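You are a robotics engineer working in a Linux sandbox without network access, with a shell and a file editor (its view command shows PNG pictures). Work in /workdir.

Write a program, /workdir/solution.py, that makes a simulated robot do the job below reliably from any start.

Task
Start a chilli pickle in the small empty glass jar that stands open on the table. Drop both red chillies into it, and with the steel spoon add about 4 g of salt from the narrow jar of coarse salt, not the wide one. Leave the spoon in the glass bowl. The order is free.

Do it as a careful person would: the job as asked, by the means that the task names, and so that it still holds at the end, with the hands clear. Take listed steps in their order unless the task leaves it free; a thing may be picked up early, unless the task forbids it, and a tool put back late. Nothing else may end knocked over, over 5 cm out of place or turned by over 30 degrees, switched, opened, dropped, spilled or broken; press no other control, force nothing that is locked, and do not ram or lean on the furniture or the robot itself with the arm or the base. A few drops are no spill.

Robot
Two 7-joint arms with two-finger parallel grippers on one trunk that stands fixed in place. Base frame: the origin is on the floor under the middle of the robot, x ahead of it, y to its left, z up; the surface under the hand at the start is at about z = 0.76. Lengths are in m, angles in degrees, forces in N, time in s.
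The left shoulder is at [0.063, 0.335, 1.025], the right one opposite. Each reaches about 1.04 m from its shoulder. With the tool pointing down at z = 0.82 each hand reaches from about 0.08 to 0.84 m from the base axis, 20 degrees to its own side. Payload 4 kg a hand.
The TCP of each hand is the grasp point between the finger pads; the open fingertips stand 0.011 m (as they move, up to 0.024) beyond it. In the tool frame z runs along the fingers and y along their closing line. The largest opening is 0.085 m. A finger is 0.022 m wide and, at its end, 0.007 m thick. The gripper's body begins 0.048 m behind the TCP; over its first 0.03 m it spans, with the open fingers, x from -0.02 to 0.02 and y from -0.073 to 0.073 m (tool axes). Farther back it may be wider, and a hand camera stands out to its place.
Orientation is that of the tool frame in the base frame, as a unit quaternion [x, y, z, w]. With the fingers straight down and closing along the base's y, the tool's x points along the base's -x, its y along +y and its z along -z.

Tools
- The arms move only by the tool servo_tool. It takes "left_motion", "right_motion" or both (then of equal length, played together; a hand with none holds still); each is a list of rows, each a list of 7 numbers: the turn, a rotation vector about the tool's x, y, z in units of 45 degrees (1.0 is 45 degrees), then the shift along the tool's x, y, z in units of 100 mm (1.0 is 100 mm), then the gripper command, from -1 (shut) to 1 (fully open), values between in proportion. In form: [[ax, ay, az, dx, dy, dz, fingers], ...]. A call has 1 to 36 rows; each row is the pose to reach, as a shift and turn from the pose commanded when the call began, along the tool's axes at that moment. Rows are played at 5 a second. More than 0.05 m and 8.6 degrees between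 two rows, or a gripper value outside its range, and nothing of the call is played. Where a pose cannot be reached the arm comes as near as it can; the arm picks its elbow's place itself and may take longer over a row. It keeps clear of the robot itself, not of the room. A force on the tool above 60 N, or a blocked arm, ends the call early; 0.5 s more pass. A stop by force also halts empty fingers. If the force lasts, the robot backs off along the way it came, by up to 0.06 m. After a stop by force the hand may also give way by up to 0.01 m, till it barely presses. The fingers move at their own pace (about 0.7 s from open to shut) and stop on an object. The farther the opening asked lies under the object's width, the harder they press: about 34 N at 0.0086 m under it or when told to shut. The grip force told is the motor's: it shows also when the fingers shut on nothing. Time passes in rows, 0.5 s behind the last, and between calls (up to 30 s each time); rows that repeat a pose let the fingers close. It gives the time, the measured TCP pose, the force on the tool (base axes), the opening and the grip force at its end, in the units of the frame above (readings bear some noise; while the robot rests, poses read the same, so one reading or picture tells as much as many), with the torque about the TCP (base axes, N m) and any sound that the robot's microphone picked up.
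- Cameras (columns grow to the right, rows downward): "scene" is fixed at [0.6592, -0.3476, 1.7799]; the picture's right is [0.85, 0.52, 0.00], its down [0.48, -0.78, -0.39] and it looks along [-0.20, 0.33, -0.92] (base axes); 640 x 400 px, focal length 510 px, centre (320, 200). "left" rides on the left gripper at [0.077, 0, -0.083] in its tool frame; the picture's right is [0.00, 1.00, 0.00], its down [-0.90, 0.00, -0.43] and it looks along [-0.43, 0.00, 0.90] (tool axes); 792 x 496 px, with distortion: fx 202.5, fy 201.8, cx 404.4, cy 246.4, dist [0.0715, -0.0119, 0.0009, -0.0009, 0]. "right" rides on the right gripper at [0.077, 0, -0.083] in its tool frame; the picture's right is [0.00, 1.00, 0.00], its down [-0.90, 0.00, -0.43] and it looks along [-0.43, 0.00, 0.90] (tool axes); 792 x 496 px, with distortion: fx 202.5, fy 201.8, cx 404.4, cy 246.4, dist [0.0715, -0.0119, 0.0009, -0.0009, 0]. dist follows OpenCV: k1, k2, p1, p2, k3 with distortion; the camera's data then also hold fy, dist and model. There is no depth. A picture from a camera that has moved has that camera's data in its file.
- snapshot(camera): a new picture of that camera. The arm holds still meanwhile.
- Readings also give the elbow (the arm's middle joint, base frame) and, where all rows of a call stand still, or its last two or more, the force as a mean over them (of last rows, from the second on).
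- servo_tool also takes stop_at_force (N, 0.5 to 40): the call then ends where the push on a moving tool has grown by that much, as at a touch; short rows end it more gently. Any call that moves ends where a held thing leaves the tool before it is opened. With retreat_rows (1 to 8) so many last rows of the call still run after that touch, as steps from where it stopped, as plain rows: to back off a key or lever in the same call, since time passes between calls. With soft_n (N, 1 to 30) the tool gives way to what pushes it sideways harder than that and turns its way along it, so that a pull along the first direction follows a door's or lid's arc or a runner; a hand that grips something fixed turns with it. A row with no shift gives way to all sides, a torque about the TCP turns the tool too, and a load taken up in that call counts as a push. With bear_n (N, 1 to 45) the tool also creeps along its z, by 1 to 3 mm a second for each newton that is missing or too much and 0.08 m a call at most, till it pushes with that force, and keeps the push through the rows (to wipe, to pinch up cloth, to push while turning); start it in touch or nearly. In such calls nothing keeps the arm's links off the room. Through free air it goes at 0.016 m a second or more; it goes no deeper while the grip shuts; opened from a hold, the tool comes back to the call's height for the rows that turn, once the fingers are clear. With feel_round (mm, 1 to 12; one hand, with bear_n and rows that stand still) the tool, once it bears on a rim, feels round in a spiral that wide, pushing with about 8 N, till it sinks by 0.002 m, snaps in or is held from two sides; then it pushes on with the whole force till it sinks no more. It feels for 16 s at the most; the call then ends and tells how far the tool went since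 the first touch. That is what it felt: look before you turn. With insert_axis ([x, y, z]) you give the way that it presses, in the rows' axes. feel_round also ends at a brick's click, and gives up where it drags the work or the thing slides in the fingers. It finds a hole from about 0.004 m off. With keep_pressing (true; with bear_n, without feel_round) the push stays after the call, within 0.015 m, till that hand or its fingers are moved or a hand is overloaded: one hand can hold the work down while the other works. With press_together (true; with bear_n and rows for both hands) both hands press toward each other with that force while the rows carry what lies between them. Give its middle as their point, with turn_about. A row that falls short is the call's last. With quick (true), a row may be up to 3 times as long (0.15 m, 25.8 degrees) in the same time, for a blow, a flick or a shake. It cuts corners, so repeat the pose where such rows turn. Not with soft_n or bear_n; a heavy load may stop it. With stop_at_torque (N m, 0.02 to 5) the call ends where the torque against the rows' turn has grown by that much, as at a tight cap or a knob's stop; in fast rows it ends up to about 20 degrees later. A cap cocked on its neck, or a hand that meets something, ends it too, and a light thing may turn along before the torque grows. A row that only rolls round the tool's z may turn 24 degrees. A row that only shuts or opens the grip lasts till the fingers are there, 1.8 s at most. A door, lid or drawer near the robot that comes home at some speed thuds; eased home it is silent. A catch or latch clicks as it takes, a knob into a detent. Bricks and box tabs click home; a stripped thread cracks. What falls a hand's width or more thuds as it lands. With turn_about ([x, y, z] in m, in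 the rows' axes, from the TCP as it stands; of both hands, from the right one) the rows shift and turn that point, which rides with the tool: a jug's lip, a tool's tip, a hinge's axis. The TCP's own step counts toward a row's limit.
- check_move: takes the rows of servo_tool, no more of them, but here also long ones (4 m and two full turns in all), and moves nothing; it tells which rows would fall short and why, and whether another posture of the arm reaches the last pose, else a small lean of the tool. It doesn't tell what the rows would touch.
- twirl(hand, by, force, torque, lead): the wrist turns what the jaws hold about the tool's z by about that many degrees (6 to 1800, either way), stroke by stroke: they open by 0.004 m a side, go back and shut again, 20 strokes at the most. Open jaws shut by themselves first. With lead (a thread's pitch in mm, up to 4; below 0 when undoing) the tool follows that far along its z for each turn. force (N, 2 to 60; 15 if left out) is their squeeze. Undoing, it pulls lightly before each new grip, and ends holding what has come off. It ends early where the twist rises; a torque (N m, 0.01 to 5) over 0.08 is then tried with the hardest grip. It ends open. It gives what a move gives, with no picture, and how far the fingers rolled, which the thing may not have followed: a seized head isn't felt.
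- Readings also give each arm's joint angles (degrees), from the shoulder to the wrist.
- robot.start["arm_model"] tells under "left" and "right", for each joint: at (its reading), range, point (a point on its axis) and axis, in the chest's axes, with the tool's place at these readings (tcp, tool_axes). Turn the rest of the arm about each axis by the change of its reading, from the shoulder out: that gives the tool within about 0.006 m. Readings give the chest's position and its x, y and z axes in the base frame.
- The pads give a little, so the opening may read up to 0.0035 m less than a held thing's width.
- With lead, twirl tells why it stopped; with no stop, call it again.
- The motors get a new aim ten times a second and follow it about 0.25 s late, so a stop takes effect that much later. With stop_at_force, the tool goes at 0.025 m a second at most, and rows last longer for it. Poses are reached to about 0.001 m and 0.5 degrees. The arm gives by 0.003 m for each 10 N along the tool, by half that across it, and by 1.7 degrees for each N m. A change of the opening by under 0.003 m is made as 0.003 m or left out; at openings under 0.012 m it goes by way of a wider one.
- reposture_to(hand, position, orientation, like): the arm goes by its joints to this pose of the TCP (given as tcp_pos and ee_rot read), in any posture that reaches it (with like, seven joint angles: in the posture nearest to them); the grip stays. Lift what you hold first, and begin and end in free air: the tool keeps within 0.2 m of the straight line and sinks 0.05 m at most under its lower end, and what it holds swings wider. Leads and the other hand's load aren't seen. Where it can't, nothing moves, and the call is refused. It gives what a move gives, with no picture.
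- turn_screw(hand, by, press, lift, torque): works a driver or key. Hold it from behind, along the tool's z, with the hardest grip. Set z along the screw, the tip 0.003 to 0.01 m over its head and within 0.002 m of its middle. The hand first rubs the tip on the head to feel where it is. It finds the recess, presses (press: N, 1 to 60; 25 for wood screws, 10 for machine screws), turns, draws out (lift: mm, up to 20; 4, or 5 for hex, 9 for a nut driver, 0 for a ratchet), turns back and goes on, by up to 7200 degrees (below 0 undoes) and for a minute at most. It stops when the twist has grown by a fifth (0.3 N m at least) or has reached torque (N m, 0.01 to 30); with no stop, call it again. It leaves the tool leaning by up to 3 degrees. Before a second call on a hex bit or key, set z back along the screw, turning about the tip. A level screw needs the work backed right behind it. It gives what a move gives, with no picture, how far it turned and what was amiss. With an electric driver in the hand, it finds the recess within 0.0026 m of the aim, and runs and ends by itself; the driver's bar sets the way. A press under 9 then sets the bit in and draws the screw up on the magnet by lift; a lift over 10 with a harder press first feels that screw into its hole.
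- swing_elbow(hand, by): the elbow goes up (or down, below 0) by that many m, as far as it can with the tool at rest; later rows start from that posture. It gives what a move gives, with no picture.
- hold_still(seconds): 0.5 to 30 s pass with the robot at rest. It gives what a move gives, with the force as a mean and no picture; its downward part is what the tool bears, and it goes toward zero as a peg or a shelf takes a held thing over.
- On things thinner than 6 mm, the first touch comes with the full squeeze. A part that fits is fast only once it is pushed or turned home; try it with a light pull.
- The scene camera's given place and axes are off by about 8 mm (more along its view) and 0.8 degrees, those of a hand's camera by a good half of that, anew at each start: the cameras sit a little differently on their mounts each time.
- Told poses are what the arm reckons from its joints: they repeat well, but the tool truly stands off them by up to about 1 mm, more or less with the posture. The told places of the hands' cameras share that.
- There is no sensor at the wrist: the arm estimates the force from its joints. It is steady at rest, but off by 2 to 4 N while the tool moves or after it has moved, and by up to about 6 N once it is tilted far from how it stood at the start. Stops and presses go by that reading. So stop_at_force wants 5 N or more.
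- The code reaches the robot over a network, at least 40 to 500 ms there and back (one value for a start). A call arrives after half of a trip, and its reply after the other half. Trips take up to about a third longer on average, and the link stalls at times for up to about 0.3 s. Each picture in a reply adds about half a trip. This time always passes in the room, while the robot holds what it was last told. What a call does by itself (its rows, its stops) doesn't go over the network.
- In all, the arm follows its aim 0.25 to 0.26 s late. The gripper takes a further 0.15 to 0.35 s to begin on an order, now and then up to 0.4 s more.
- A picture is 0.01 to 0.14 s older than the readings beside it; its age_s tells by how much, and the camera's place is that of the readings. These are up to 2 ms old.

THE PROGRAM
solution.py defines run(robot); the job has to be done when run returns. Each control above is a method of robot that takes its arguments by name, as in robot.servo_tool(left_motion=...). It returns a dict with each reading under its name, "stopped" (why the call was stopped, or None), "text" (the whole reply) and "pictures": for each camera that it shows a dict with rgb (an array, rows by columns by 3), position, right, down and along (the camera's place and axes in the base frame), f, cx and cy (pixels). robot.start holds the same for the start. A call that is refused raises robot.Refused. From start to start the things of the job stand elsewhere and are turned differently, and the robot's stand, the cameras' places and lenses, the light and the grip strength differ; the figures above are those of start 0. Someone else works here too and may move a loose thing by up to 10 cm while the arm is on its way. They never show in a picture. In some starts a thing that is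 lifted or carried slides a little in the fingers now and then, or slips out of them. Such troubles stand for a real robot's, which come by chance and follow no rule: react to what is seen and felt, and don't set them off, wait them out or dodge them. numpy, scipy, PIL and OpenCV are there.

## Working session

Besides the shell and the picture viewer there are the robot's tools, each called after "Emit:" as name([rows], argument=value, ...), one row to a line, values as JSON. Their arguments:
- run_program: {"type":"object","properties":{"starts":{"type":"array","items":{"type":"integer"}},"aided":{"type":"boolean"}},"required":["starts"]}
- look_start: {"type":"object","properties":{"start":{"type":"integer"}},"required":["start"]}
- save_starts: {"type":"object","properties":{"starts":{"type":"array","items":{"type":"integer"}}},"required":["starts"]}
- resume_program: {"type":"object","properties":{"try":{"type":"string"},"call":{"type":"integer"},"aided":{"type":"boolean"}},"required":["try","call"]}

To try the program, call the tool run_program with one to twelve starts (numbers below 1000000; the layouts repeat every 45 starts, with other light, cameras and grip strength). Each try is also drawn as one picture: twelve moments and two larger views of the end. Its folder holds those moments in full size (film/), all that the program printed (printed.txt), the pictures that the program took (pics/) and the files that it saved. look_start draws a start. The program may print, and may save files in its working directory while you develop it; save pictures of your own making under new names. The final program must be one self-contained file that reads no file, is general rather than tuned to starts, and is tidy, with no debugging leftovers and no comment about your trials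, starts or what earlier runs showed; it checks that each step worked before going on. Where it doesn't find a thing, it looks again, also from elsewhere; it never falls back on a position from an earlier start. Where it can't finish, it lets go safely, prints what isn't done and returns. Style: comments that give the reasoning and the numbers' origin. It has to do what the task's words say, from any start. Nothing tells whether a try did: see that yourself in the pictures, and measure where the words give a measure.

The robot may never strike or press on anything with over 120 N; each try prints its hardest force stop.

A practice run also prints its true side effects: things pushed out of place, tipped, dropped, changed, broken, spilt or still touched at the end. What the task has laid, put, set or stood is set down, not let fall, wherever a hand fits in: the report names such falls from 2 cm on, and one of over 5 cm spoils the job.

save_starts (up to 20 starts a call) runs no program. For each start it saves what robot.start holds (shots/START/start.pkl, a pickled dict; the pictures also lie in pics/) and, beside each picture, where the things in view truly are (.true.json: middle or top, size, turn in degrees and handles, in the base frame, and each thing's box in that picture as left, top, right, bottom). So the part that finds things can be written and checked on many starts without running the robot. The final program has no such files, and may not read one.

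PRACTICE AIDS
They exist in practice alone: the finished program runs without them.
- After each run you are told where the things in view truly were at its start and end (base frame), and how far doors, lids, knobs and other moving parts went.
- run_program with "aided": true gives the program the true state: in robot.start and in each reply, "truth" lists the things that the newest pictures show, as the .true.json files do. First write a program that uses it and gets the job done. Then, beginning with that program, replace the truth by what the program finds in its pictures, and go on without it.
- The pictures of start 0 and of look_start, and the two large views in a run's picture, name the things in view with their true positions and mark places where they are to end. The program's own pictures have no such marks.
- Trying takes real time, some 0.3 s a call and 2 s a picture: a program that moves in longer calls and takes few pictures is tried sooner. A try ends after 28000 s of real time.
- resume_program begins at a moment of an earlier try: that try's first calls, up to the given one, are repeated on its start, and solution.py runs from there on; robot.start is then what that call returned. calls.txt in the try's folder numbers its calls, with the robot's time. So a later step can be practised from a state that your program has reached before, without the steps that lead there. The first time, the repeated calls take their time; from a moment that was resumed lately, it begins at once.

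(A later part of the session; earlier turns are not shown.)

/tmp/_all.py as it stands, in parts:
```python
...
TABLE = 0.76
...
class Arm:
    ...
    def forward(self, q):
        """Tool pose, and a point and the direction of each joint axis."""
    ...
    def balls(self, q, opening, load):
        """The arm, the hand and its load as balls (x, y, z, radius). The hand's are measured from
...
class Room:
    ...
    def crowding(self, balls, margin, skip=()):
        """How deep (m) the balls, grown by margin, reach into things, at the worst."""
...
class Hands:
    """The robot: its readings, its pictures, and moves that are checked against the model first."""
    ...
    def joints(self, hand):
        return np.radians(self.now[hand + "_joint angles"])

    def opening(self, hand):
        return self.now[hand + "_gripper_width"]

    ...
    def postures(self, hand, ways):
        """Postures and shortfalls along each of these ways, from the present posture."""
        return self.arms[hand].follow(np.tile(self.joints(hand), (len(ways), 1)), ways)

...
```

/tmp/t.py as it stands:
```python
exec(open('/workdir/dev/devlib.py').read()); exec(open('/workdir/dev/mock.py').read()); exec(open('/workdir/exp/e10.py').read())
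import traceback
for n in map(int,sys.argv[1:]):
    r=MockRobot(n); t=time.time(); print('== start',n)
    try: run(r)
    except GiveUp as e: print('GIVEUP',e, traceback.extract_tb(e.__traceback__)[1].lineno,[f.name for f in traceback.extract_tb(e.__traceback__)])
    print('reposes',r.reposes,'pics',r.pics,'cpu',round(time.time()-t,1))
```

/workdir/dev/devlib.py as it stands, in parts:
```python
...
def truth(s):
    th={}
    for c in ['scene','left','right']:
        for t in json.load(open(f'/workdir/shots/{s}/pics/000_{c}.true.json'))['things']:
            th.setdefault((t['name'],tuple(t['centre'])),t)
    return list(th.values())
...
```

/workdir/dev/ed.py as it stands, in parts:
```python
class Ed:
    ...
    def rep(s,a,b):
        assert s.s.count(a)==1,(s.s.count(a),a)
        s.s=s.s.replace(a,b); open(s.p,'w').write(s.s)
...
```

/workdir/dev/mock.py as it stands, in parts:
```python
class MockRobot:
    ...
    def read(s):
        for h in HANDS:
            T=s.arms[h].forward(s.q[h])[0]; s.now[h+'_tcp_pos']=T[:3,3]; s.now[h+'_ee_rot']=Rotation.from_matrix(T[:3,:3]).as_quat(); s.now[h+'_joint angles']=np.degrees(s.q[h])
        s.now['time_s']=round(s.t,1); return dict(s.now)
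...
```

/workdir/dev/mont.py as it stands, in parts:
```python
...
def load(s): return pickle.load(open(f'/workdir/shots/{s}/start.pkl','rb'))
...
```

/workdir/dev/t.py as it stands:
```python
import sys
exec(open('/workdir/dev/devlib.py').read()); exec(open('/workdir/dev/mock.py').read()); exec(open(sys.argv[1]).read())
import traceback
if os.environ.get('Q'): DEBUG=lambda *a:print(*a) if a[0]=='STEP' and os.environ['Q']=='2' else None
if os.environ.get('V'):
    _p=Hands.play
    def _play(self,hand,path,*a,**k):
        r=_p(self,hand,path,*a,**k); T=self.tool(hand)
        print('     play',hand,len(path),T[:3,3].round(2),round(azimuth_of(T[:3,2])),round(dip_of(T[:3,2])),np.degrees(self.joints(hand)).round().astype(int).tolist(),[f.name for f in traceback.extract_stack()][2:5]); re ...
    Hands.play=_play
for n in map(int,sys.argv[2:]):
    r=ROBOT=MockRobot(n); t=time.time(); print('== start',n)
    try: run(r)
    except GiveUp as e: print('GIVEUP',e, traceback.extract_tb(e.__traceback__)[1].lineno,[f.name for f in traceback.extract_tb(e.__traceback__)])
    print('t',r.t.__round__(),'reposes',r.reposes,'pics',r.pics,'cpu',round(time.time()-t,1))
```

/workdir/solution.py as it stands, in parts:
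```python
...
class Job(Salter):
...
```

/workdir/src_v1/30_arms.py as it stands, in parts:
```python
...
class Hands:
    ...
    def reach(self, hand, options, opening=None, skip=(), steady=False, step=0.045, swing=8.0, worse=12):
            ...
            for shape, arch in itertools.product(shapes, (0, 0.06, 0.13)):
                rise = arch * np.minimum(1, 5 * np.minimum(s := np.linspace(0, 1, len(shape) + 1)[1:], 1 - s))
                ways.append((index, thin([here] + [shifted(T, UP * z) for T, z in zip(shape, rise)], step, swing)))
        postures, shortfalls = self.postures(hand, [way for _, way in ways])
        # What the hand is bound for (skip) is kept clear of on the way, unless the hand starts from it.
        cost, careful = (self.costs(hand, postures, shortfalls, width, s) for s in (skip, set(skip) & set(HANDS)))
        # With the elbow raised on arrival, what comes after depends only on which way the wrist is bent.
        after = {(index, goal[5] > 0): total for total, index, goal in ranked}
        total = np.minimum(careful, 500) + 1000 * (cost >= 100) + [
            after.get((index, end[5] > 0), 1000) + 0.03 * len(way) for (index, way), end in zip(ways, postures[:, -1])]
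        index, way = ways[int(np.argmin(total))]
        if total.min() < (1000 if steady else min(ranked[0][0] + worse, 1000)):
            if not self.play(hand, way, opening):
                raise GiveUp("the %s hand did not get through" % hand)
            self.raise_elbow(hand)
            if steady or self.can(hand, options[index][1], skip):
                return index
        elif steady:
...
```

```bash
cd /workdir && sed -n 80,140p dev/mock.py; nproc; cat > exp/sag.py <<'EOF'
import traceback as _tb
_pl=Hands.play
def _play2(self,hand,path,*a,**k):
    names=[f.name for f in _tb.extract_stack()]
    if names[-2]=='reach':
        q,_=self.postures(hand,[[self.aim[hand]]+list(path)]); b=self.arms[hand].balls(q,self.opening(hand),self.load[hand])
        fl=(b[...,2]-b[...,3]).min(-1)[0]; deep=self.room.crowding(b,0.0,()).max(-1)[0]
        sag=min(fl[0],fl[-1])-fl.min()
        if (sag>0.01 and fl.min()<0.90) or deep.max()>max(deep[0],deep[-1])+0.002:
            print('   SAG',hand,self.held[hand],'ends %.3f %.3f min %.3f deep %.3f (ends %.3f %.3f)'%(fl[0],fl[-1],fl.min(),deep.max(),deep[0],deep[-1]),len(path),names[-6:-2])
    return _pl(self,hand,path,*a,**k)
Hands.play=_play2
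_bj=Hands.by_joints
def _bj2(self,hand,posture):
    q=np.linspace(self.joints(hand),posture,30)[None]; b=self.arms[hand].balls(q,self.opening(hand),self.load[hand]); T=self.arms[hand].forward(q[0])[0]
    fl=(b[...,2]-b[...,3]).min(-1)[0]; refuse=T[:,2,3].min()<min(T[0,2,3],T[-1,2,3])-0.05
    print('   REPOSE',hand,self.held[hand],'min %.3f'%fl.min(),'refused' if refuse else '',[f.name for f in _tb.extract_stack()][-7:-4])
    if refuse: return False
    return _bj(self,hand,posture)
Hands.by_joints=_bj2
EOF
time (for s in $(seq 0 29); do echo $s; done | xargs -P 4 -I{} sh -c 'OMP_NUM_THREADS=1 Q=1 python3 dev/t.py exp/sag.py {} > /tmp/sag_{}.txt 2>&1'); for s in $(seq 0 29); do cat /tmp/sag_$s.txt | grep -v '^cal'; done | cut -c1-220
```

```text
        if name in s.room.glass and RNG.random()<0.08:
            for _ in range(30):
                new=R.true[name]+RNG.uniform(0.03,0.1)*heading(RNG.uniform(0,360)); r=RIMS[name][2]+0.012
                if s.room.height(circle(new,r,n=16)).max()<=TABLE and all(np.linalg.norm((new-o)[:2])>r+RIMS[k][2] for k,o in R.true.items() if k!=name and k in s.room.glass):
                    print('  MOVED',name,(new-R.true[name]).round(3),[f.name for f in traceback.extract_stack()][-5:-1])
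                    if name=='glass bowl' and s.held['right']!='spoon': R.spoon=shifted(R.spoon,new-R.true[name])
                    R.true[name]=new; return None
        return p if np.linalg.norm((s.places[name]-R.true[name])[:2])<0.012 else None
    Job.still_there=_there
    vessel_scores=lambda p,n,g,*a:np.exp(-np.sum((g.points(0)-ROBOT.true[n])[...,:2]**2,-1)/0.003**2)
    _servo=MockRobot.servo_tool
    def _slip(s,**k):
        r=_servo(s,**k)
        for h in HANDS:
            if h+'_motion' in k and s.block[h] and len(k[h+'_motion'])>2 and s.cmd[h][2,3]<0.96 and getattr(s,'fresh',0)>0:
                s.fresh-=1
                if RNG.random()<0.25:
                    print('  SLIPS',h,JOB.held[h]); s.block[h]=0; r[h+'_gripper_width']=s.now[h+'_gripper_width']=0.0
                    if JOB.held[h]=='chilli': s.pods.append(s.lastpod)
        return r
    MockRobot.servo_tool=_slip
    def _grasp2(self,hand,name,widths,in_hand,balls):
        global JOB; JOB=self; _grasp(self,hand,name,widths,in_hand,balls); self.robot.fresh=1; self.robot.lastpod=self.tool(hand)@in_hand
    Job.grasp=_grasp2
    def _release2(self,hand,opening):
        if self.robot.block[hand]==0: _r(self,hand,opening)
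        else:
            if self.held[hand]=='salt jar' and hasattr(self.robot,'true'): self.robot.true['salt jar']=(self.tool(hand)@self.in_hand[hand])[:3,3]
            _release(self,hand,opening)
    Job.release=_release2
    def fit_held_spoon(p,t,g):
        if RNG.random()<0.2: g=swung(shifted(g,[0,0,0.006]),np.array([0,0,.01]),[0,1,0],RNG.normal()*5)
        return g,1
    fit_held_jar=lambda p,g:(g,1 if RNG.random()>0.1 else 0.1)

_K=np.array([(666,163),(723,247),(619,258),(603,310),(624,297),(828,410),(710,428),(595,425),(633,460),(597,474),(495,472),(499,508),(503,533),(640,578),(430,195),(410,270),(458,266)],float)
_K=np.column_stack([(_K[:,1]-400)/2000+0.3-.148,(_K[:,0]-600)/2000-0.2+.007,0*_K[:,0]])
def _G():
    if not hasattr(ROBOT,'G'):
        b=tfind(ROBOT.n,'glass bowl')[0]; R=turn(UP,b['yaw']+90); ROBOT.G=(_K@R.T+[*b['centre'][:2],0])[:,:2]
        ROBOT.board=(np.array([[x,y,0] for x in np.arange(.12,.35,.005) for y in np.arange(-.4,-.255,.005)])@R.T+[*b['centre'][:2],0])[:,:2]; ROBOT.rng=np.random.default_rng(ROBOT.n)
    return ROBOT.G
def litter_round_jar(p,rim): return _G().copy(),ROBOT.board
def skipped_grains(a,b,rim):
    m=np.linalg.norm(a.G-b.G,axis=1)>0.001; return a.G[m],b.G[m&(np.linalg.norm(b.G-rim[:2],axis=1)<0.056)]
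_pic=Job.picture
def _pic2(s,*a):
    p=_pic(s,*a); p.G=_G().copy(); return p
Job.picture=_pic2
_mv=Job.move
def _move(s,hand,*P,**k):
    r=_mv(s,hand,*P,**k)
    if k.get('stop_at_force')==8 and len(P) in(1,2) and abs(s.opening(hand)-0.07)<0.02 and s.tool(hand)[2,3]>0.87 and s.tool(hand)[2,3]<0.9 and abs(s.grip[hand])==1:
        G=_G()
        for g in G:
            if np.linalg.norm(g-s.tool(hand)[:2,3])<0.039: g+=ROBOT.rng.uniform(0.007,0.033)*heading(ROBOT.rng.uniform(0,360))[:2]
    return r
Job.move=_move
2
== start 0
   REPOSE right None min 1.034  ['stand_on_clean_cloth', 'take_by_neck', 'come_to']
   SAG right None ends 0.941 0.879 min 0.834 deep 0.000 (ends 0.000 0.000) 14 ['insist', 'add_chillies', 'pick_chilli', 'go_best']
   SAG right chilli ends 0.932 0.905 min 0.879 deep 0.000 (ends 0.000 0.000) 16 ['add_chillies', 'drop_chilli', 'come_to', 'go_best']
   SAG right chilli ends 0.932 0.905 min 0.879 deep 0.000 (ends 0.000 0.000) 12 ['add_chillies', 'drop_chilli', 'come_to', 'go_best']
In the jar: about 4.0 g of salt and 2 red chillies.
t 306 reposes 1 pics 57 cpu 18.0
== start 1
   SAG right None ends 0.941 0.878 min 0.847 deep 0.000 (ends 0.000 0.000) 19 ['insist', 'add_chillies', 'pick_chilli', 'go_best']
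   SAG right chilli ends 0.932 0.905 min 0.886 deep 0.000 (ends 0.000 0.000) 12 ['add_chillies', 'drop_chilli', 'come_to', 'go_best']
In the jar: about 4.0 g of salt and 2 red chillies.
t 307 reposes 0 pics 65 cpu 22.7
== start 2
   SAG right None ends 0.941 0.879 min 0.845 deep 0.000 (ends 0.000 0.000) 24 ['insist', 'add_chillies', 'pick_chilli', 'go_best']
In the jar: about 4.0 g of salt and 2 red chillies.
t 337 reposes 0 pics 71 cpu 23.8
== start 3
In the jar: about 4.0 g of salt and 2 red chillies.
t 288 reposes 0 pics 57 cpu 21.5
== start 4
   SAG right spoon ends 0.886 0.971 min 0.788 deep 0.000 (ends 0.000 0.000) 14 ['insist', 'add_salt', 'show_spoon', 'go_best']
   REPOSE right spoon min 0.741 refused ['return_spoon', 'lay_spoon_down', 'come_to']
   REPOSE right spoon min 1.002  ['return_spoon', 'lay_spoon_down', 'come_to']
   REPOSE right spoon min 0.979  ['return_spoon', 'lay_spoon_down', 'come_to']
   REPOSE right spoon min 0.984  ['return_spoon', 'lay_spoon_down', 'come_to']
   REPOSE right spoon min 0.971  ['return_spoon', 'lay_spoon_down', 'come_to']
In the jar: about 4.0 g of salt and 2 red chillies.
t 316 reposes 4 pics 59 cpu 19.5
== start 5
In the jar: about 4.0 g of salt and 2 red chillies.
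t 300 reposes 0 pics 59 cpu 20.1
== start 6
   SAG right None ends 0.983 0.863 min 0.830 deep 0.000 (ends 0.000 0.000) 10 ['insist', 'add_salt', 'take_spoon', 'go_best']
   SAG right chilli ends 0.932 0.905 min 0.879 deep 0.000 (ends 0.000 0.000) 13 ['add_chillies', 'drop_chilli', 'come_to', 'go_best']
   SAG right chilli ends 0.932 0.905 min 0.892 deep 0.000 (ends 0.000 0.000) 12 ['add_chillies', 'drop_chilli', 'come_to', 'go_best']
In the jar: about 4.0 g of salt and 2 red chillies.
t 310 reposes 0 pics 59 cpu 19.6
== start 7
   SAG right None ends 0.983 0.863 min 0.828 deep 0.000 (ends 0.000 0.000) 11 ['insist', 'add_salt', 'take_spoon', 'go_best']
   SAG right spoon ends 0.971 0.852 min 0.770 deep 0.000 (ends 0.000 0.000) 17 ['return_spoon', 'lay_spoon_down', 'come_to', 'go_best']
In the jar: about 4.0 g of salt and 2 red chillies.
t 330 reposes 0 pics 65 cpu 21.3
== start 8
   REPOSE right spoon min 0.726 refused ['return_spoon', 'lay_spoon_down', 'come_to']
   REPOSE right spoon min 1.004  ['return_spoon', 'lay_spoon_down', 'come_to']
   REPOSE right spoon min 0.978  ['return_spoon', 'lay_spoon_down', 'come_to']
   REPOSE right spoon min 0.975  ['return_spoon', 'lay_spoon_down', 'come_to']
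   REPOSE right spoon min 0.971  ['return_spoon', 'lay_spoon_down', 'come_to']
In the jar: about 4.0 g of salt and 2 red chillies.
t 316 reposes 4 pics 57 cpu 23.4
== start 9
   SAG right chilli ends 0.932 0.905 min 0.884 deep 0.000 (ends 0.000 0.000) 12 ['add_chillies', 'drop_chilli', 'come_to', 'go_best']
In the jar: about 4.0 g of salt and 2 red chillies.
t 297 reposes 0 pics 57 cpu 21.1
== start 10
In the jar: about 4.0 g of salt and 2 red chillies.
t 292 reposes 0 pics 57 cpu 18.7
== start 11
   SAG right spoon ends 0.886 0.971 min 0.779 deep 0.000 (ends 0.000 0.000) 16 ['insist', 'add_salt', 'show_spoon', 'go_best']
   SAG right spoon ends 0.971 0.852 min 0.778 deep 0.000 (ends 0.000 0.000) 18 ['return_spoon', 'lay_spoon_down', 'come_to', 'go_best']
   SAG right chilli ends 0.932 0.905 min 0.870 deep 0.000 (ends 0.000 0.000) 11 ['add_chillies', 'drop_chilli', 'come_to', 'go_best']
In the jar: about 4.0 g of salt and 2 red chillies.
t 299 reposes 0 pics 57 cpu 19.0
== start 12
   REPOSE right spoon min 0.724 refused ['return_spoon', 'lay_spoon_down', 'come_to']
   REPOSE right spoon min 1.004  ['return_spoon', 'lay_spoon_down', 'come_to']
   REPOSE right spoon min 0.977  ['return_spoon', 'lay_spoon_down', 'come_to']
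   REPOSE right spoon min 0.975  ['return_spoon', 'lay_spoon_down', 'come_to']
   REPOSE right spoon min 0.971  ['return_spoon', 'lay_spoon_down', 'come_to']
   REPOSE right None min 1.015  ['insist', 'add_chillies', 'pick_chilli']
   SAG right chilli ends 0.932 0.905 min 0.886 deep 0.000 (ends 0.000 0.000) 20 ['add_chillies', 'drop_chilli', 'come_to', 'go_best']
In the jar: about 4.0 g of salt and 2 red chillies.
t 333 reposes 5 pics 59 cpu 19.9
== start 13
In the jar: about 4.0 g of salt and 2 red chillies.
t 310 reposes 0 pics 57 cpu 21.4
== start 14
In the jar: about 4.0 g of salt and 2 red chillies.
t 309 reposes 0 pics 57 cpu 19.6
== start 15
In the jar: about 4.0 g of salt and 2 red chillies.
t 307 reposes 0 pics 59 cpu 21.1
== start 16
Trying again: the right hand has no clear way to the place.
Trying again: the right hand has no clear way to the place.
Trying again: 1 out of reach.
Trying again: 1 out of reach.
Trying again: the right hand has no clear way to the place.
Trying again: the right hand has no clear way to the place.
Trying again: 1 out of reach.
Trying again: 1 out of reach.
Not done: add the salt (the right hand has no clear way to the place).
Not done: drop both red chillies in (1 out of reach).
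In the jar: about 0.0 g of salt and 1 red chillies.
t 159 reposes 0 pics 38 cpu 53.5
== start 17
   REPOSE left None min 1.035  ['add_salt', 'take_salt_jar', 'come_to']
   SAG right chilli ends 0.932 0.905 min 0.877 deep 0.000 (ends 0.000 0.000) 11 ['add_chillies', 'drop_chilli', 'come_to', 'go_best']
   SAG right chilli ends 0.932 0.905 min 0.894 deep 0.000 (ends 0.000 0.000) 13 ['add_chillies', 'drop_chilli', 'come_to', 'go_best']
In the jar: about 4.0 g of salt and 2 red chillies.
t 318 reposes 1 pics 59 cpu 23.7
== start 18
   SAG left None ends 0.977 0.914 min 0.895 deep 0.000 (ends 0.000 0.000) 11 ['add_salt', 'take_spoon', 'turn_spoon', 'go_best']
   SAG right chilli ends 0.932 0.906 min 0.865 deep 0.000 (ends 0.000 0.000) 13 ['add_chillies', 'drop_chilli', 'come_to', 'go_best']
In the jar: about 4.0 g of salt and 2 red chillies.
t 352 reposes 0 pics 62 cpu 39.1
== start 19
   SAG right chilli ends 0.932 0.905 min 0.892 deep 0.000 (ends 0.000 0.000) 12 ['add_chillies', 'drop_chilli', 'come_to', 'go_best']
In the jar: about 4.0 g of salt and 2 red chillies.
t 293 reposes 0 pics 57 cpu 22.7
== start 20
   SAG right spoon ends 0.886 0.971 min 0.789 deep 0.000 (ends 0.000 0.000) 15 ['insist', 'add_salt', 'show_spoon', 'go_best']
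In the jar: about 4.0 g of salt and 2 red chillies.
t 314 reposes 0 pics 63 cpu 26.3
== start 21
   SAG right spoon ends 0.886 0.971 min 0.789 deep 0.000 (ends 0.000 0.000) 15 ['insist', 'add_salt', 'show_spoon', 'go_best']
   SAG right chilli ends 0.932 0.905 min 0.871 deep 0.000 (ends 0.000 0.000) 11 ['add_chillies', 'drop_chilli', 'come_to', 'go_best']
In the jar: about 4.0 g of salt and 2 red chillies.
t 270 reposes 0 pics 52 cpu 24.7
== start 22
   SAG right None ends 0.941 1.015 min 0.899 deep 0.000 (ends 0.000 0.000) 29 ['add_chillies', 'pick_chilli', 'rest', 'go_best']
   SAG left chilli ends 0.932 0.905 min 0.866 deep 0.000 (ends 0.000 0.000) 10 ['add_chillies', 'drop_chilli', 'come_to', 'go_best']
   SAG right chilli ends 0.932 0.905 min 0.873 deep 0.000 (ends 0.000 0.000) 12 ['add_chillies', 'drop_chilli', 'come_to', 'go_best']
In the jar: about 4.0 g of salt and 2 red chillies.
t 294 reposes 0 pics 57 cpu 25.5
== start 23
   SAG right None ends 0.983 0.863 min 0.845 deep 0.000 (ends 0.000 0.000) 9 ['insist', 'add_salt', 'take_spoon', 'go_best']
In the jar: about 4.0 g of salt and 2 red chillies.
t 305 reposes 0 pics 59 cpu 26.5
== start 24
   SAG right None ends 0.941 0.878 min 0.830 deep 0.000 (ends 0.000 0.000) 10 ['insist', 'add_chillies', 'pick_chilli', 'go_best']
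   SAG right None ends 0.973 0.879 min 0.868 deep 0.000 (ends 0.000 0.000) 13 ['insist', 'add_chillies', 'pick_chilli', 'go_best']
   SAG right chilli ends 0.932 0.905 min 0.873 deep 0.000 (ends 0.000 0.000) 13 ['add_chillies', 'drop_chilli', 'come_to', 'go_best']
In the jar: about 4.0 g of salt and 2 red chillies.
t 270 reposes 0 pics 52 cpu 24.8
== start 25
   REPOSE left None min 1.012  ['add_salt', 'take_spoon', 'turn_spoon']
Trying again: 1 out of reach.
Trying again: 1 out of reach.
Trying again: 1 out of reach.
Trying again: 1 out of reach.
Not done: drop both red chillies in (1 out of reach).
In the jar: about 4.0 g of salt and 0 red chillies.
t 281 reposes 1 pics 55 cpu 36.5
== start 26
   SAG right chilli ends 0.932 0.905 min 0.860 deep 0.000 (ends 0.000 0.000) 10 ['add_chillies', 'drop_chilli', 'come_to', 'go_best']
In the jar: about 4.0 g of salt and 2 red chillies.
t 300 reposes 0 pics 57 cpu 24.9
== start 27
   SAG right chilli ends 0.932 0.905 min 0.869 deep 0.000 (ends 0.000 0.000) 10 ['add_chillies', 'drop_chilli', 'come_to', 'go_best']
   SAG right None ends 0.973 0.878 min 0.860 deep 0.000 (ends 0.000 0.000) 11 ['insist', 'add_chillies', 'pick_chilli', 'go_best']
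   SAG right chilli ends 0.932 0.905 min 0.863 deep 0.000 (ends 0.000 0.000) 10 ['add_chillies', 'drop_chilli', 'come_to', 'go_best']
In the jar: about 4.0 g of salt and 2 red chillies.
t 286 reposes 0 pics 57 cpu 21.2
== start 28
   SAG right chilli ends 0.932 0.905 min 0.886 deep 0.000 (ends 0.000 0.000) 10 ['add_chillies', 'drop_chilli', 'come_to', 'go_best']
In the jar: about 4.0 g of salt and 2 red chillies.
t 294 reposes 0 pics 57 cpu 20.4
== start 29
   SAG right spoon ends 0.886 0.971 min 0.774 deep 0.000 (ends 0.000 0.000) 16 ['insist', 'add_salt', 'show_spoon', 'go_best']
   SAG right chilli ends 0.932 0.905 min 0.892 deep 0.000 (ends 0.000 0.000) 13 ['add_chillies', 'drop_chilli', 'come_to', 'go_best']
In the jar: about 4.0 g of salt and 2 red chillies.
t 303 reposes 0 pics 59 cpu 15.4
real	3m14.988s
user	6m8.526s
sys	0m8.437s
```

```bash
cd /workdir && cp -r src src_v2 && python3 - <<'EOF'
exec(open('/workdir/dev/ed.py').read())
e=Ed('src/30_arms.py')
e.rep('''        total = np.minimum(careful, 500) + 1000 * (cost >= 100) + [
''','''        # Flat things hardly show in the map, so a way may pass within 60 mm of the table only if it has an end there.
        lowest = (arm.balls(postures, width, self.load[hand]) @ [0, 0, 1, -1]).min(2)
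        sags = lowest.min(1) < np.minimum(lowest[:, [0, -1]].min(1) - 0.01, TABLE + 0.06)
        total = np.minimum(careful, 500) + 1000 * ((cost >= 100) | sags) + [
''')
EOF
cat dev/ed.py; grep -n "sags" -B3 -A3 src/30_arms.py
for s in 4 7 11 20 21 29; do echo $s; done | xargs -P 2 -I{} sh -c 'OMP_NUM_THREADS=1 Q=1 python3 dev/t.py exp/sag.py {} > /tmp/sag_{}.txt 2>&1'; for s in 4 7 11 20 21 29; do cat /tmp/sag_$s.txt | grep -v '^cal'; done | cut -c1-220
```

```text
class Ed:
    def __init__(s,p): s.p='/workdir/'+p; s.s=open(s.p).read()
    def rep(s,a,b):
        assert s.s.count(a)==1,(s.s.count(a),a)
        s.s=s.s.replace(a,b); open(s.p,'w').write(s.s)
    def between(s,a,b,new):
        i=s.s.index(a); j=s.s.index(b,i) if b else len(s.s)
        s.s=s.s[:i]+new+s.s[j:]; open(s.p,'w').write(s.s)
306-        after = {(index, goal[5] > 0): total for total, index, goal in ranked}
307-        # Flat things hardly show in the map, so a way may pass within 60 mm of the table only if it has an end there.
308-        lowest = (arm.balls(postures, width, self.load[hand]) @ [0, 0, 1, -1]).min(2)
309:        sags = lowest.min(1) < np.minimum(lowest[:, [0, -1]].min(1) - 0.01, TABLE + 0.06)
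310:        total = np.minimum(careful, 500) + 1000 * ((cost >= 100) | sags) + [
311-            after.get((index, end[5] > 0), 1000) + 0.03 * len(way) for (index, way), end in zip(ways, postures[:, -1])]
312-        index, way = ways[int(np.argmin(total))]
313-        if total.min() < (1000 if steady else min(ranked[0][0] + worse, 1000)):
== start 4
   REPOSE right spoon min 0.731 refused ['return_spoon', 'lay_spoon_down', 'come_to']
   REPOSE right spoon min 1.005  ['return_spoon', 'lay_spoon_down', 'come_to']
   REPOSE right spoon min 0.979  ['return_spoon', 'lay_spoon_down', 'come_to']
   REPOSE right spoon min 0.981  ['return_spoon', 'lay_spoon_down', 'come_to']
   REPOSE right spoon min 0.971  ['return_spoon', 'lay_spoon_down', 'come_to']
In the jar: about 4.0 g of salt and 2 red chillies.
t 315 reposes 4 pics 59 cpu 12.4
== start 7
   SAG right None ends 0.983 0.863 min 0.828 deep 0.000 (ends 0.000 0.000) 11 ['insist', 'add_salt', 'take_spoon', 'go_best']
In the jar: about 4.0 g of salt and 2 red chillies.
t 322 reposes 0 pics 65 cpu 13.6
== start 11
   SAG right chilli ends 0.932 0.905 min 0.869 deep 0.000 (ends 0.000 0.000) 11 ['add_chillies', 'drop_chilli', 'come_to', 'go_best']
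In the jar: about 4.0 g of salt and 2 red chillies.
t 292 reposes 0 pics 57 cpu 10.9
== start 20
In the jar: about 4.0 g of salt and 2 red chillies.
t 320 reposes 0 pics 63 cpu 11.1
== start 21
   SAG right chilli ends 0.932 0.905 min 0.871 deep 0.000 (ends 0.000 0.000) 11 ['add_chillies', 'drop_chilli', 'come_to', 'go_best']
In the jar: about 4.0 g of salt and 2 red chillies.
t 266 reposes 0 pics 52 cpu 9.6
== start 29
   SAG right chilli ends 0.932 0.905 min 0.892 deep 0.000 (ends 0.000 0.000) 13 ['add_chillies', 'drop_chilli', 'come_to', 'go_best']
In the jar: about 4.0 g of salt and 2 red chillies.
t 302 reposes 0 pics 59 cpu 10.2
```

```bash
cd /workdir && cat > /tmp/tr.py <<'EOF'
exec(open('/workdir/dev/devlib.py').read())
for s in (16,25,18):
    print('start',s)
    for t in truth(s):
        if t['name'] in ('chilli','empty jar','salt jar','spoon','glass bowl','chopstick'):
            c=np.array(t['centre']); print('  ',t['name'],c,t['size'],t['yaw'],[round(np.linalg.norm(c-[0.063,y,1.025]),2) for y in (0.335,-0.335)])
EOF
python3 /tmp/tr.py; (for s in $(seq 0 29); do echo $s; done | xargs -P 2 -I{} sh -c 'OMP_NUM_THREADS=1 T={} Q=1 python3 dev/t.py exp/sag.py {} > /tmp/sag_{}.txt 2>&1'); for s in $(seq 0 29); do cat /tmp/sag_$s.txt | grep -v '^cal\|MOVED\|SLIPS\|slipped\|SAG right chilli\|REPOSE' ; done | cut -c1-180
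```

```text
start 16
   chilli [ 0.981 -0.609  0.763] [0.02, 0.094, 0.01] 102.0 [np.float64(1.34), np.float64(0.99)]
   empty jar [ 0.999 -0.22   0.819] [0.08, 0.08, 0.118] 1.0 [np.float64(1.11), np.float64(0.97)]
   chilli [ 1.193 -0.643  0.764] [0.02, 0.094, 0.01] 99.0 [np.float64(1.52), np.float64(1.2)]
   spoon [ 0.84  -0.217  0.8  ] [0.168, 0.037, 0.014] 103.0 [np.float64(0.98), np.float64(0.82)]
   salt jar [0.982 0.174 0.821] [0.076, 0.076, 0.123] 164.0 [np.float64(0.96), np.float64(1.07)]
   glass bowl [ 0.842 -0.262  0.787] [0.129, 0.127, 0.053] 0.0 [np.float64(1.01), np.float64(0.82)]
start 25
   chilli [ 1.16  -0.54   0.763] [0.02, 0.094, 0.01] 140.0 [np.float64(1.43), np.float64(1.15)]
   empty jar [ 0.992 -0.015  0.819] [0.08, 0.08, 0.118] -85.0 [np.float64(1.01), np.float64(1.0)]
   chilli [ 1.377 -0.496  0.764] [0.02, 0.094, 0.01] -66.0 [np.float64(1.58), np.float64(1.35)]
   spoon [ 0.84  -0.117  0.8  ] [0.168, 0.037, 0.014] 103.0 [np.float64(0.93), np.float64(0.84)]
   salt jar [0.87  0.256 0.821] [0.076, 0.076, 0.123] 0.0 [np.float64(0.84), np.float64(1.02)]
   glass bowl [ 0.842 -0.162  0.787] [0.129, 0.127, 0.053] 0.0 [np.float64(0.95), np.float64(0.83)]
start 18
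   chilli [ 0.618 -0.205  0.763] [0.02, 0.094, 0.01] -62.0 [np.float64(0.82), np.float64(0.63)]
   empty jar [0.996 0.13  0.819] [0.08, 0.08, 0.118] -10.0 [np.float64(0.98), np.float64(1.06)]
   chilli [ 0.835 -0.459  0.764] [0.02, 0.094, 0.01] 97.0 [np.float64(1.14), np.float64(0.82)]
   spoon [0.794 0.172 0.8  ] [0.168, 0.037, 0.014] 58.0 [np.float64(0.78), np.float64(0.92)]
   salt jar [1.008 0.481 0.821] [0.076, 0.076, 0.123] 98.0 [np.float64(0.98), np.float64(1.27)]
   glass bowl [0.764 0.139 0.787] [0.129, 0.127, 0.053] -45.0 [np.float64(0.77), np.float64(0.88)]
== start 0
   SAG right None ends 0.941 0.879 min 0.858 deep 0.000 (ends 0.000 0.000) 21 ['insist', 'add_chillies', 'pick_chilli', 'go_best']
In the jar: about 4.0 g of salt and 2 red chillies.
t 415 reposes 1 pics 93 cpu 14.7
== start 1
   SAG right None ends 0.941 0.878 min 0.842 deep 0.000 (ends 0.000 0.000) 19 ['insist', 'add_chillies', 'pick_chilli', 'go_best']
In the jar: about 4.0 g of salt and 2 red chillies.
t 364 reposes 0 pics 79 cpu 15.4
== start 2
   SAG right None ends 0.941 0.879 min 0.846 deep 0.000 (ends 0.000 0.000) 24 ['insist', 'add_chillies', 'pick_chilli', 'go_best']
In the jar: about 4.0 g of salt and 2 red chillies.
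t 446 reposes 0 pics 101 cpu 17.9
== start 3
In the jar: about 4.0 g of salt and 2 red chillies.
t 317 reposes 0 pics 60 cpu 13.8
== start 4
In the jar: about 4.0 g of salt and 2 red chillies.
t 358 reposes 0 pics 77 cpu 12.0
== start 5
   SAG right None ends 1.016 0.863 min 0.850 deep 0.000 (ends 0.000 0.000) 9 ['insist', 'add_salt', 'take_spoon', 'go_best']
In the jar: about 4.0 g of salt and 2 red chillies.
t 415 reposes 0 pics 82 cpu 15.1
== start 6
In the jar: about 4.0 g of salt and 2 red chillies.
t 363 reposes 0 pics 78 cpu 15.8
== start 7
   MOCK short left 0.025427214354129323 [  55.   65.   87.   68.  -66.   77. -175.]
   SAG right None ends 1.015 0.863 min 0.850 deep 0.000 (ends 0.000 0.000) 23 ['insist', 'add_salt', 'take_spoon', 'go_best']
In the jar: about 4.0 g of salt and 2 red chillies.
t 438 reposes 1 pics 86 cpu 17.0
== start 8
In the jar: about 4.0 g of salt and 2 red chillies.
t 331 reposes 4 pics 63 cpu 13.5
== start 9
In the jar: about 4.0 g of salt and 2 red chillies.
t 313 reposes 0 pics 65 cpu 12.3
== start 10
In the jar: about 4.0 g of salt and 2 red chillies.
t 327 reposes 0 pics 66 cpu 11.0
== start 11
   MOCK short right 0.003949365128748545 [  11.   40.   17.   59.  138.  -76. -123.]
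In the jar: about 4.0 g of salt and 2 red chillies.
t 433 reposes 0 pics 119 cpu 16.4
== start 12
In the jar: about 4.0 g of salt and 2 red chillies.
t 535 reposes 4 pics 116 cpu 17.8
== start 13
   SAG left chilli ends 0.932 0.905 min 0.886 deep 0.000 (ends 0.000 0.000) 20 ['add_chillies', 'drop_chilli', 'come_to', 'go_best']
In the jar: about 4.0 g of salt and 2 red chillies.
t 411 reposes 0 pics 108 cpu 15.8
== start 14
In the jar: about 4.0 g of salt and 2 red chillies.
t 346 reposes 0 pics 77 cpu 12.6
== start 15
In the jar: about 4.0 g of salt and 2 red chillies.
t 462 reposes 0 pics 100 cpu 15.3
== start 16
Trying again: the right hand has no clear way to the place.
Trying again: the right hand has no clear way to the place.
Trying again: 1 out of reach.
Trying again: 1 out of reach.
Trying again: the right hand has no clear way to the place.
Trying again: the right hand has no clear way to the place.
Trying again: 1 out of reach.
Trying again: 1 out of reach.
Not done: add the salt (the right hand has no clear way to the place).
Not done: drop both red chillies in (1 out of reach).
In the jar: about 0.0 g of salt and 1 red chillies.
t 214 reposes 0 pics 63 cpu 23.6
== start 17
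In the jar: about 4.0 g of salt and 2 red chillies.
t 416 reposes 1 pics 84 cpu 19.5
== start 18
In the jar: about 4.0 g of salt and 2 red chillies.
t 448 reposes 0 pics 85 cpu 26.2
== start 19
   SAG right None ends 1.015 0.863 min 0.847 deep 0.000 (ends 0.000 0.000) 20 ['insist', 'add_salt', 'take_spoon', 'go_best']
In the jar: about 4.0 g of salt and 2 red chillies.
t 420 reposes 1 pics 90 cpu 15.2
== start 20
Trying again: the empty jar does not stay where it is set.
In the jar: about 4.0 g of salt and 2 red chillies.
t 675 reposes 0 pics 201 cpu 27.1
== start 21
   SAG right None ends 0.941 0.879 min 0.854 deep 0.000 (ends 0.000 0.000) 12 ['insist', 'add_chillies', 'pick_chilli', 'go_best']
In the jar: about 4.0 g of salt and 2 red chillies.
t 351 reposes 0 pics 91 cpu 14.8
== start 22
   SAG left chilli ends 0.932 0.905 min 0.865 deep 0.000 (ends 0.000 0.000) 10 ['add_chillies', 'drop_chilli', 'come_to', 'go_best']
In the jar: about 4.0 g of salt and 2 red chillies.
t 356 reposes 0 pics 67 cpu 16.7
== start 23
   SAG right None ends 0.983 0.863 min 0.844 deep 0.000 (ends 0.000 0.000) 9 ['insist', 'add_salt', 'take_spoon', 'go_best']
In the jar: about 4.0 g of salt and 2 red chillies.
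t 419 reposes 0 pics 90 cpu 17.9
== start 24
   SAG right None ends 0.973 0.879 min 0.868 deep 0.000 (ends 0.000 0.000) 13 ['insist', 'add_chillies', 'pick_chilli', 'go_best']
In the jar: about 4.0 g of salt and 2 red chillies.
t 353 reposes 0 pics 70 cpu 13.9
== start 25
Trying again: 1 out of reach.
Trying again: 1 out of reach.
Trying again: 1 out of reach.
Trying again: 1 out of reach.
Not done: drop both red chillies in (1 out of reach).
In the jar: about 4.0 g of salt and 0 red chillies.
t 386 reposes 1 pics 86 cpu 21.2
== start 26
In the jar: about 4.0 g of salt and 2 red chillies.
t 334 reposes 0 pics 70 cpu 12.4
== start 27
In the jar: about 4.0 g of salt and 2 red chillies.
t 436 reposes 0 pics 91 cpu 19.7
== start 28
In the jar: about 4.0 g of salt and 2 red chillies.
t 442 reposes 0 pics 98 cpu 20.2
== start 29
Trying again: the right hand has no clear way to the place.
Trying again: the right hand has no clear way to the place.
   SAG right None ends 1.015 0.878 min 0.859 deep 0.000 (ends 0.000 0.000) 17 ['insist', 'add_chillies', 'pick_chilli', 'go_best']
In the jar: about 4.0 g of salt and 2 red chillies.
t 577 reposes 0 pics 138 cpu 38.6
```

```bash
cd /workdir && cat > exp/why.py <<'EOF'
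import traceback as _tb
def DEBUG(*a):
    if a and a[0] in ('MISHAP','   BARRED'): print(*a[:4],[f.name for f in _tb.extract_stack()][-7:-1])
_gb=Job.go_best
def _gb2(self,hand,options,opening=None,make_room=True,**more):
    try: return _gb(self,hand,options,opening,make_room,**more)
    except GiveUp as e:
        print('GIVEUP',e,{k:v.round(3) for k,v in self.places.items()},[f.name for f in _tb.extract_stack()][-7:-1]); raise
Job.go_best=_gb2
EOF
OMP_NUM_THREADS=1 T=29 python3 dev/t.py exp/why.py 29 2>&1 | grep "GIVEUP\|MOVED\|In the jar" | cut -c1-330; python3 dev/strip.py solution.py && cp solution.py dev/final_v3.py && diff dev/final_v2.py dev/final_v3.py
```

```text
  MOVED empty jar [-0.065 -0.008  0.   ] ['insist', 'clear_footing', 'look_down_on', 'come_to']
  MOVED empty jar [-0.042  0.039  0.   ] ['clear_footing', 'stand_on_clean_cloth', 'take_by_neck', 'come_to']
  MOVED empty jar [ 0.011 -0.045  0.   ] ['clear_footing', 'stand_on_clean_cloth', 'take_by_neck', 'come_to']
  MOVED glass bowl [ 0.091 -0.033  0.   ] ['add_salt', 'take_spoon', 'turn_spoon', 'spoon_still_there']
GIVEUP the right hand has no clear way to the place {'empty jar': array([0.687, 0.034, 0.878]), 'salt jar': array([0.871, 0.185, 0.884]), 'glass bowl': array([0.729, 0.175, 0.811])} ['run', 'attempt', 'insist', 'add_salt', 'take_spoon', 'turn_spoon']
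GIVEUP the right hand has no clear way to the place {'empty jar': array([0.687, 0.034, 0.878]), 'salt jar': array([0.871, 0.185, 0.884]), 'glass bowl': array([0.729, 0.175, 0.811])} ['run', 'attempt', 'insist', 'add_salt', 'take_spoon', 'turn_spoon']
GIVEUP the right hand has no clear way to the place {'empty jar': array([0.687, 0.034, 0.878]), 'salt jar': array([0.871, 0.185, 0.884]), 'glass bowl': array([0.729, 0.175, 0.811])} ['run', 'attempt', 'insist', 'add_salt', 'take_spoon', 'turn_spoon']
  MOVED salt jar [ 0.068 -0.015  0.   ] ['<lambda>', 'mind', 'look_at', 'come_to']
  MOVED salt jar [0.045 0.072 0.   ] ['<lambda>', 'mind', 'settle', 'stays']
  MOVED empty jar [-0.064  0.016  0.   ] ['<lambda>', 'mind', 'settle', 'stays']
  MOVED glass bowl [-0.052 -0.006  0.   ] ['take_spoon', 'look_for_spoon', 'look_at', 'come_to']
  MOVED salt jar [ 0.051 -0.083  0.   ] ['attempt', 'insist', 'return_salt_jar', 'put_salt_jar_back']
In the jar: about 4.0 g of salt and 2 red chillies.
unused local survey layer
2320 lines; longest 120 ; over 130: 0 ; over 120: 0
592c592,595
<         total = np.minimum(careful, 500) + 1000 * (cost >= 100) + [
---
>         # Flat things hardly show in the map, so a way may pass within 60 mm of the table only if it has an end there.
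>         lowest = (arm.balls(postures, width, self.load[hand]) @ [0, 0, 1, -1]).min(2)
>         sags = lowest.min(1) < np.minimum(lowest[:, [0, -1]].min(1) - 0.01, TABLE + 0.06)
>         total = np.minimum(careful, 500) + 1000 * ((cost >= 100) | sags) + [
```

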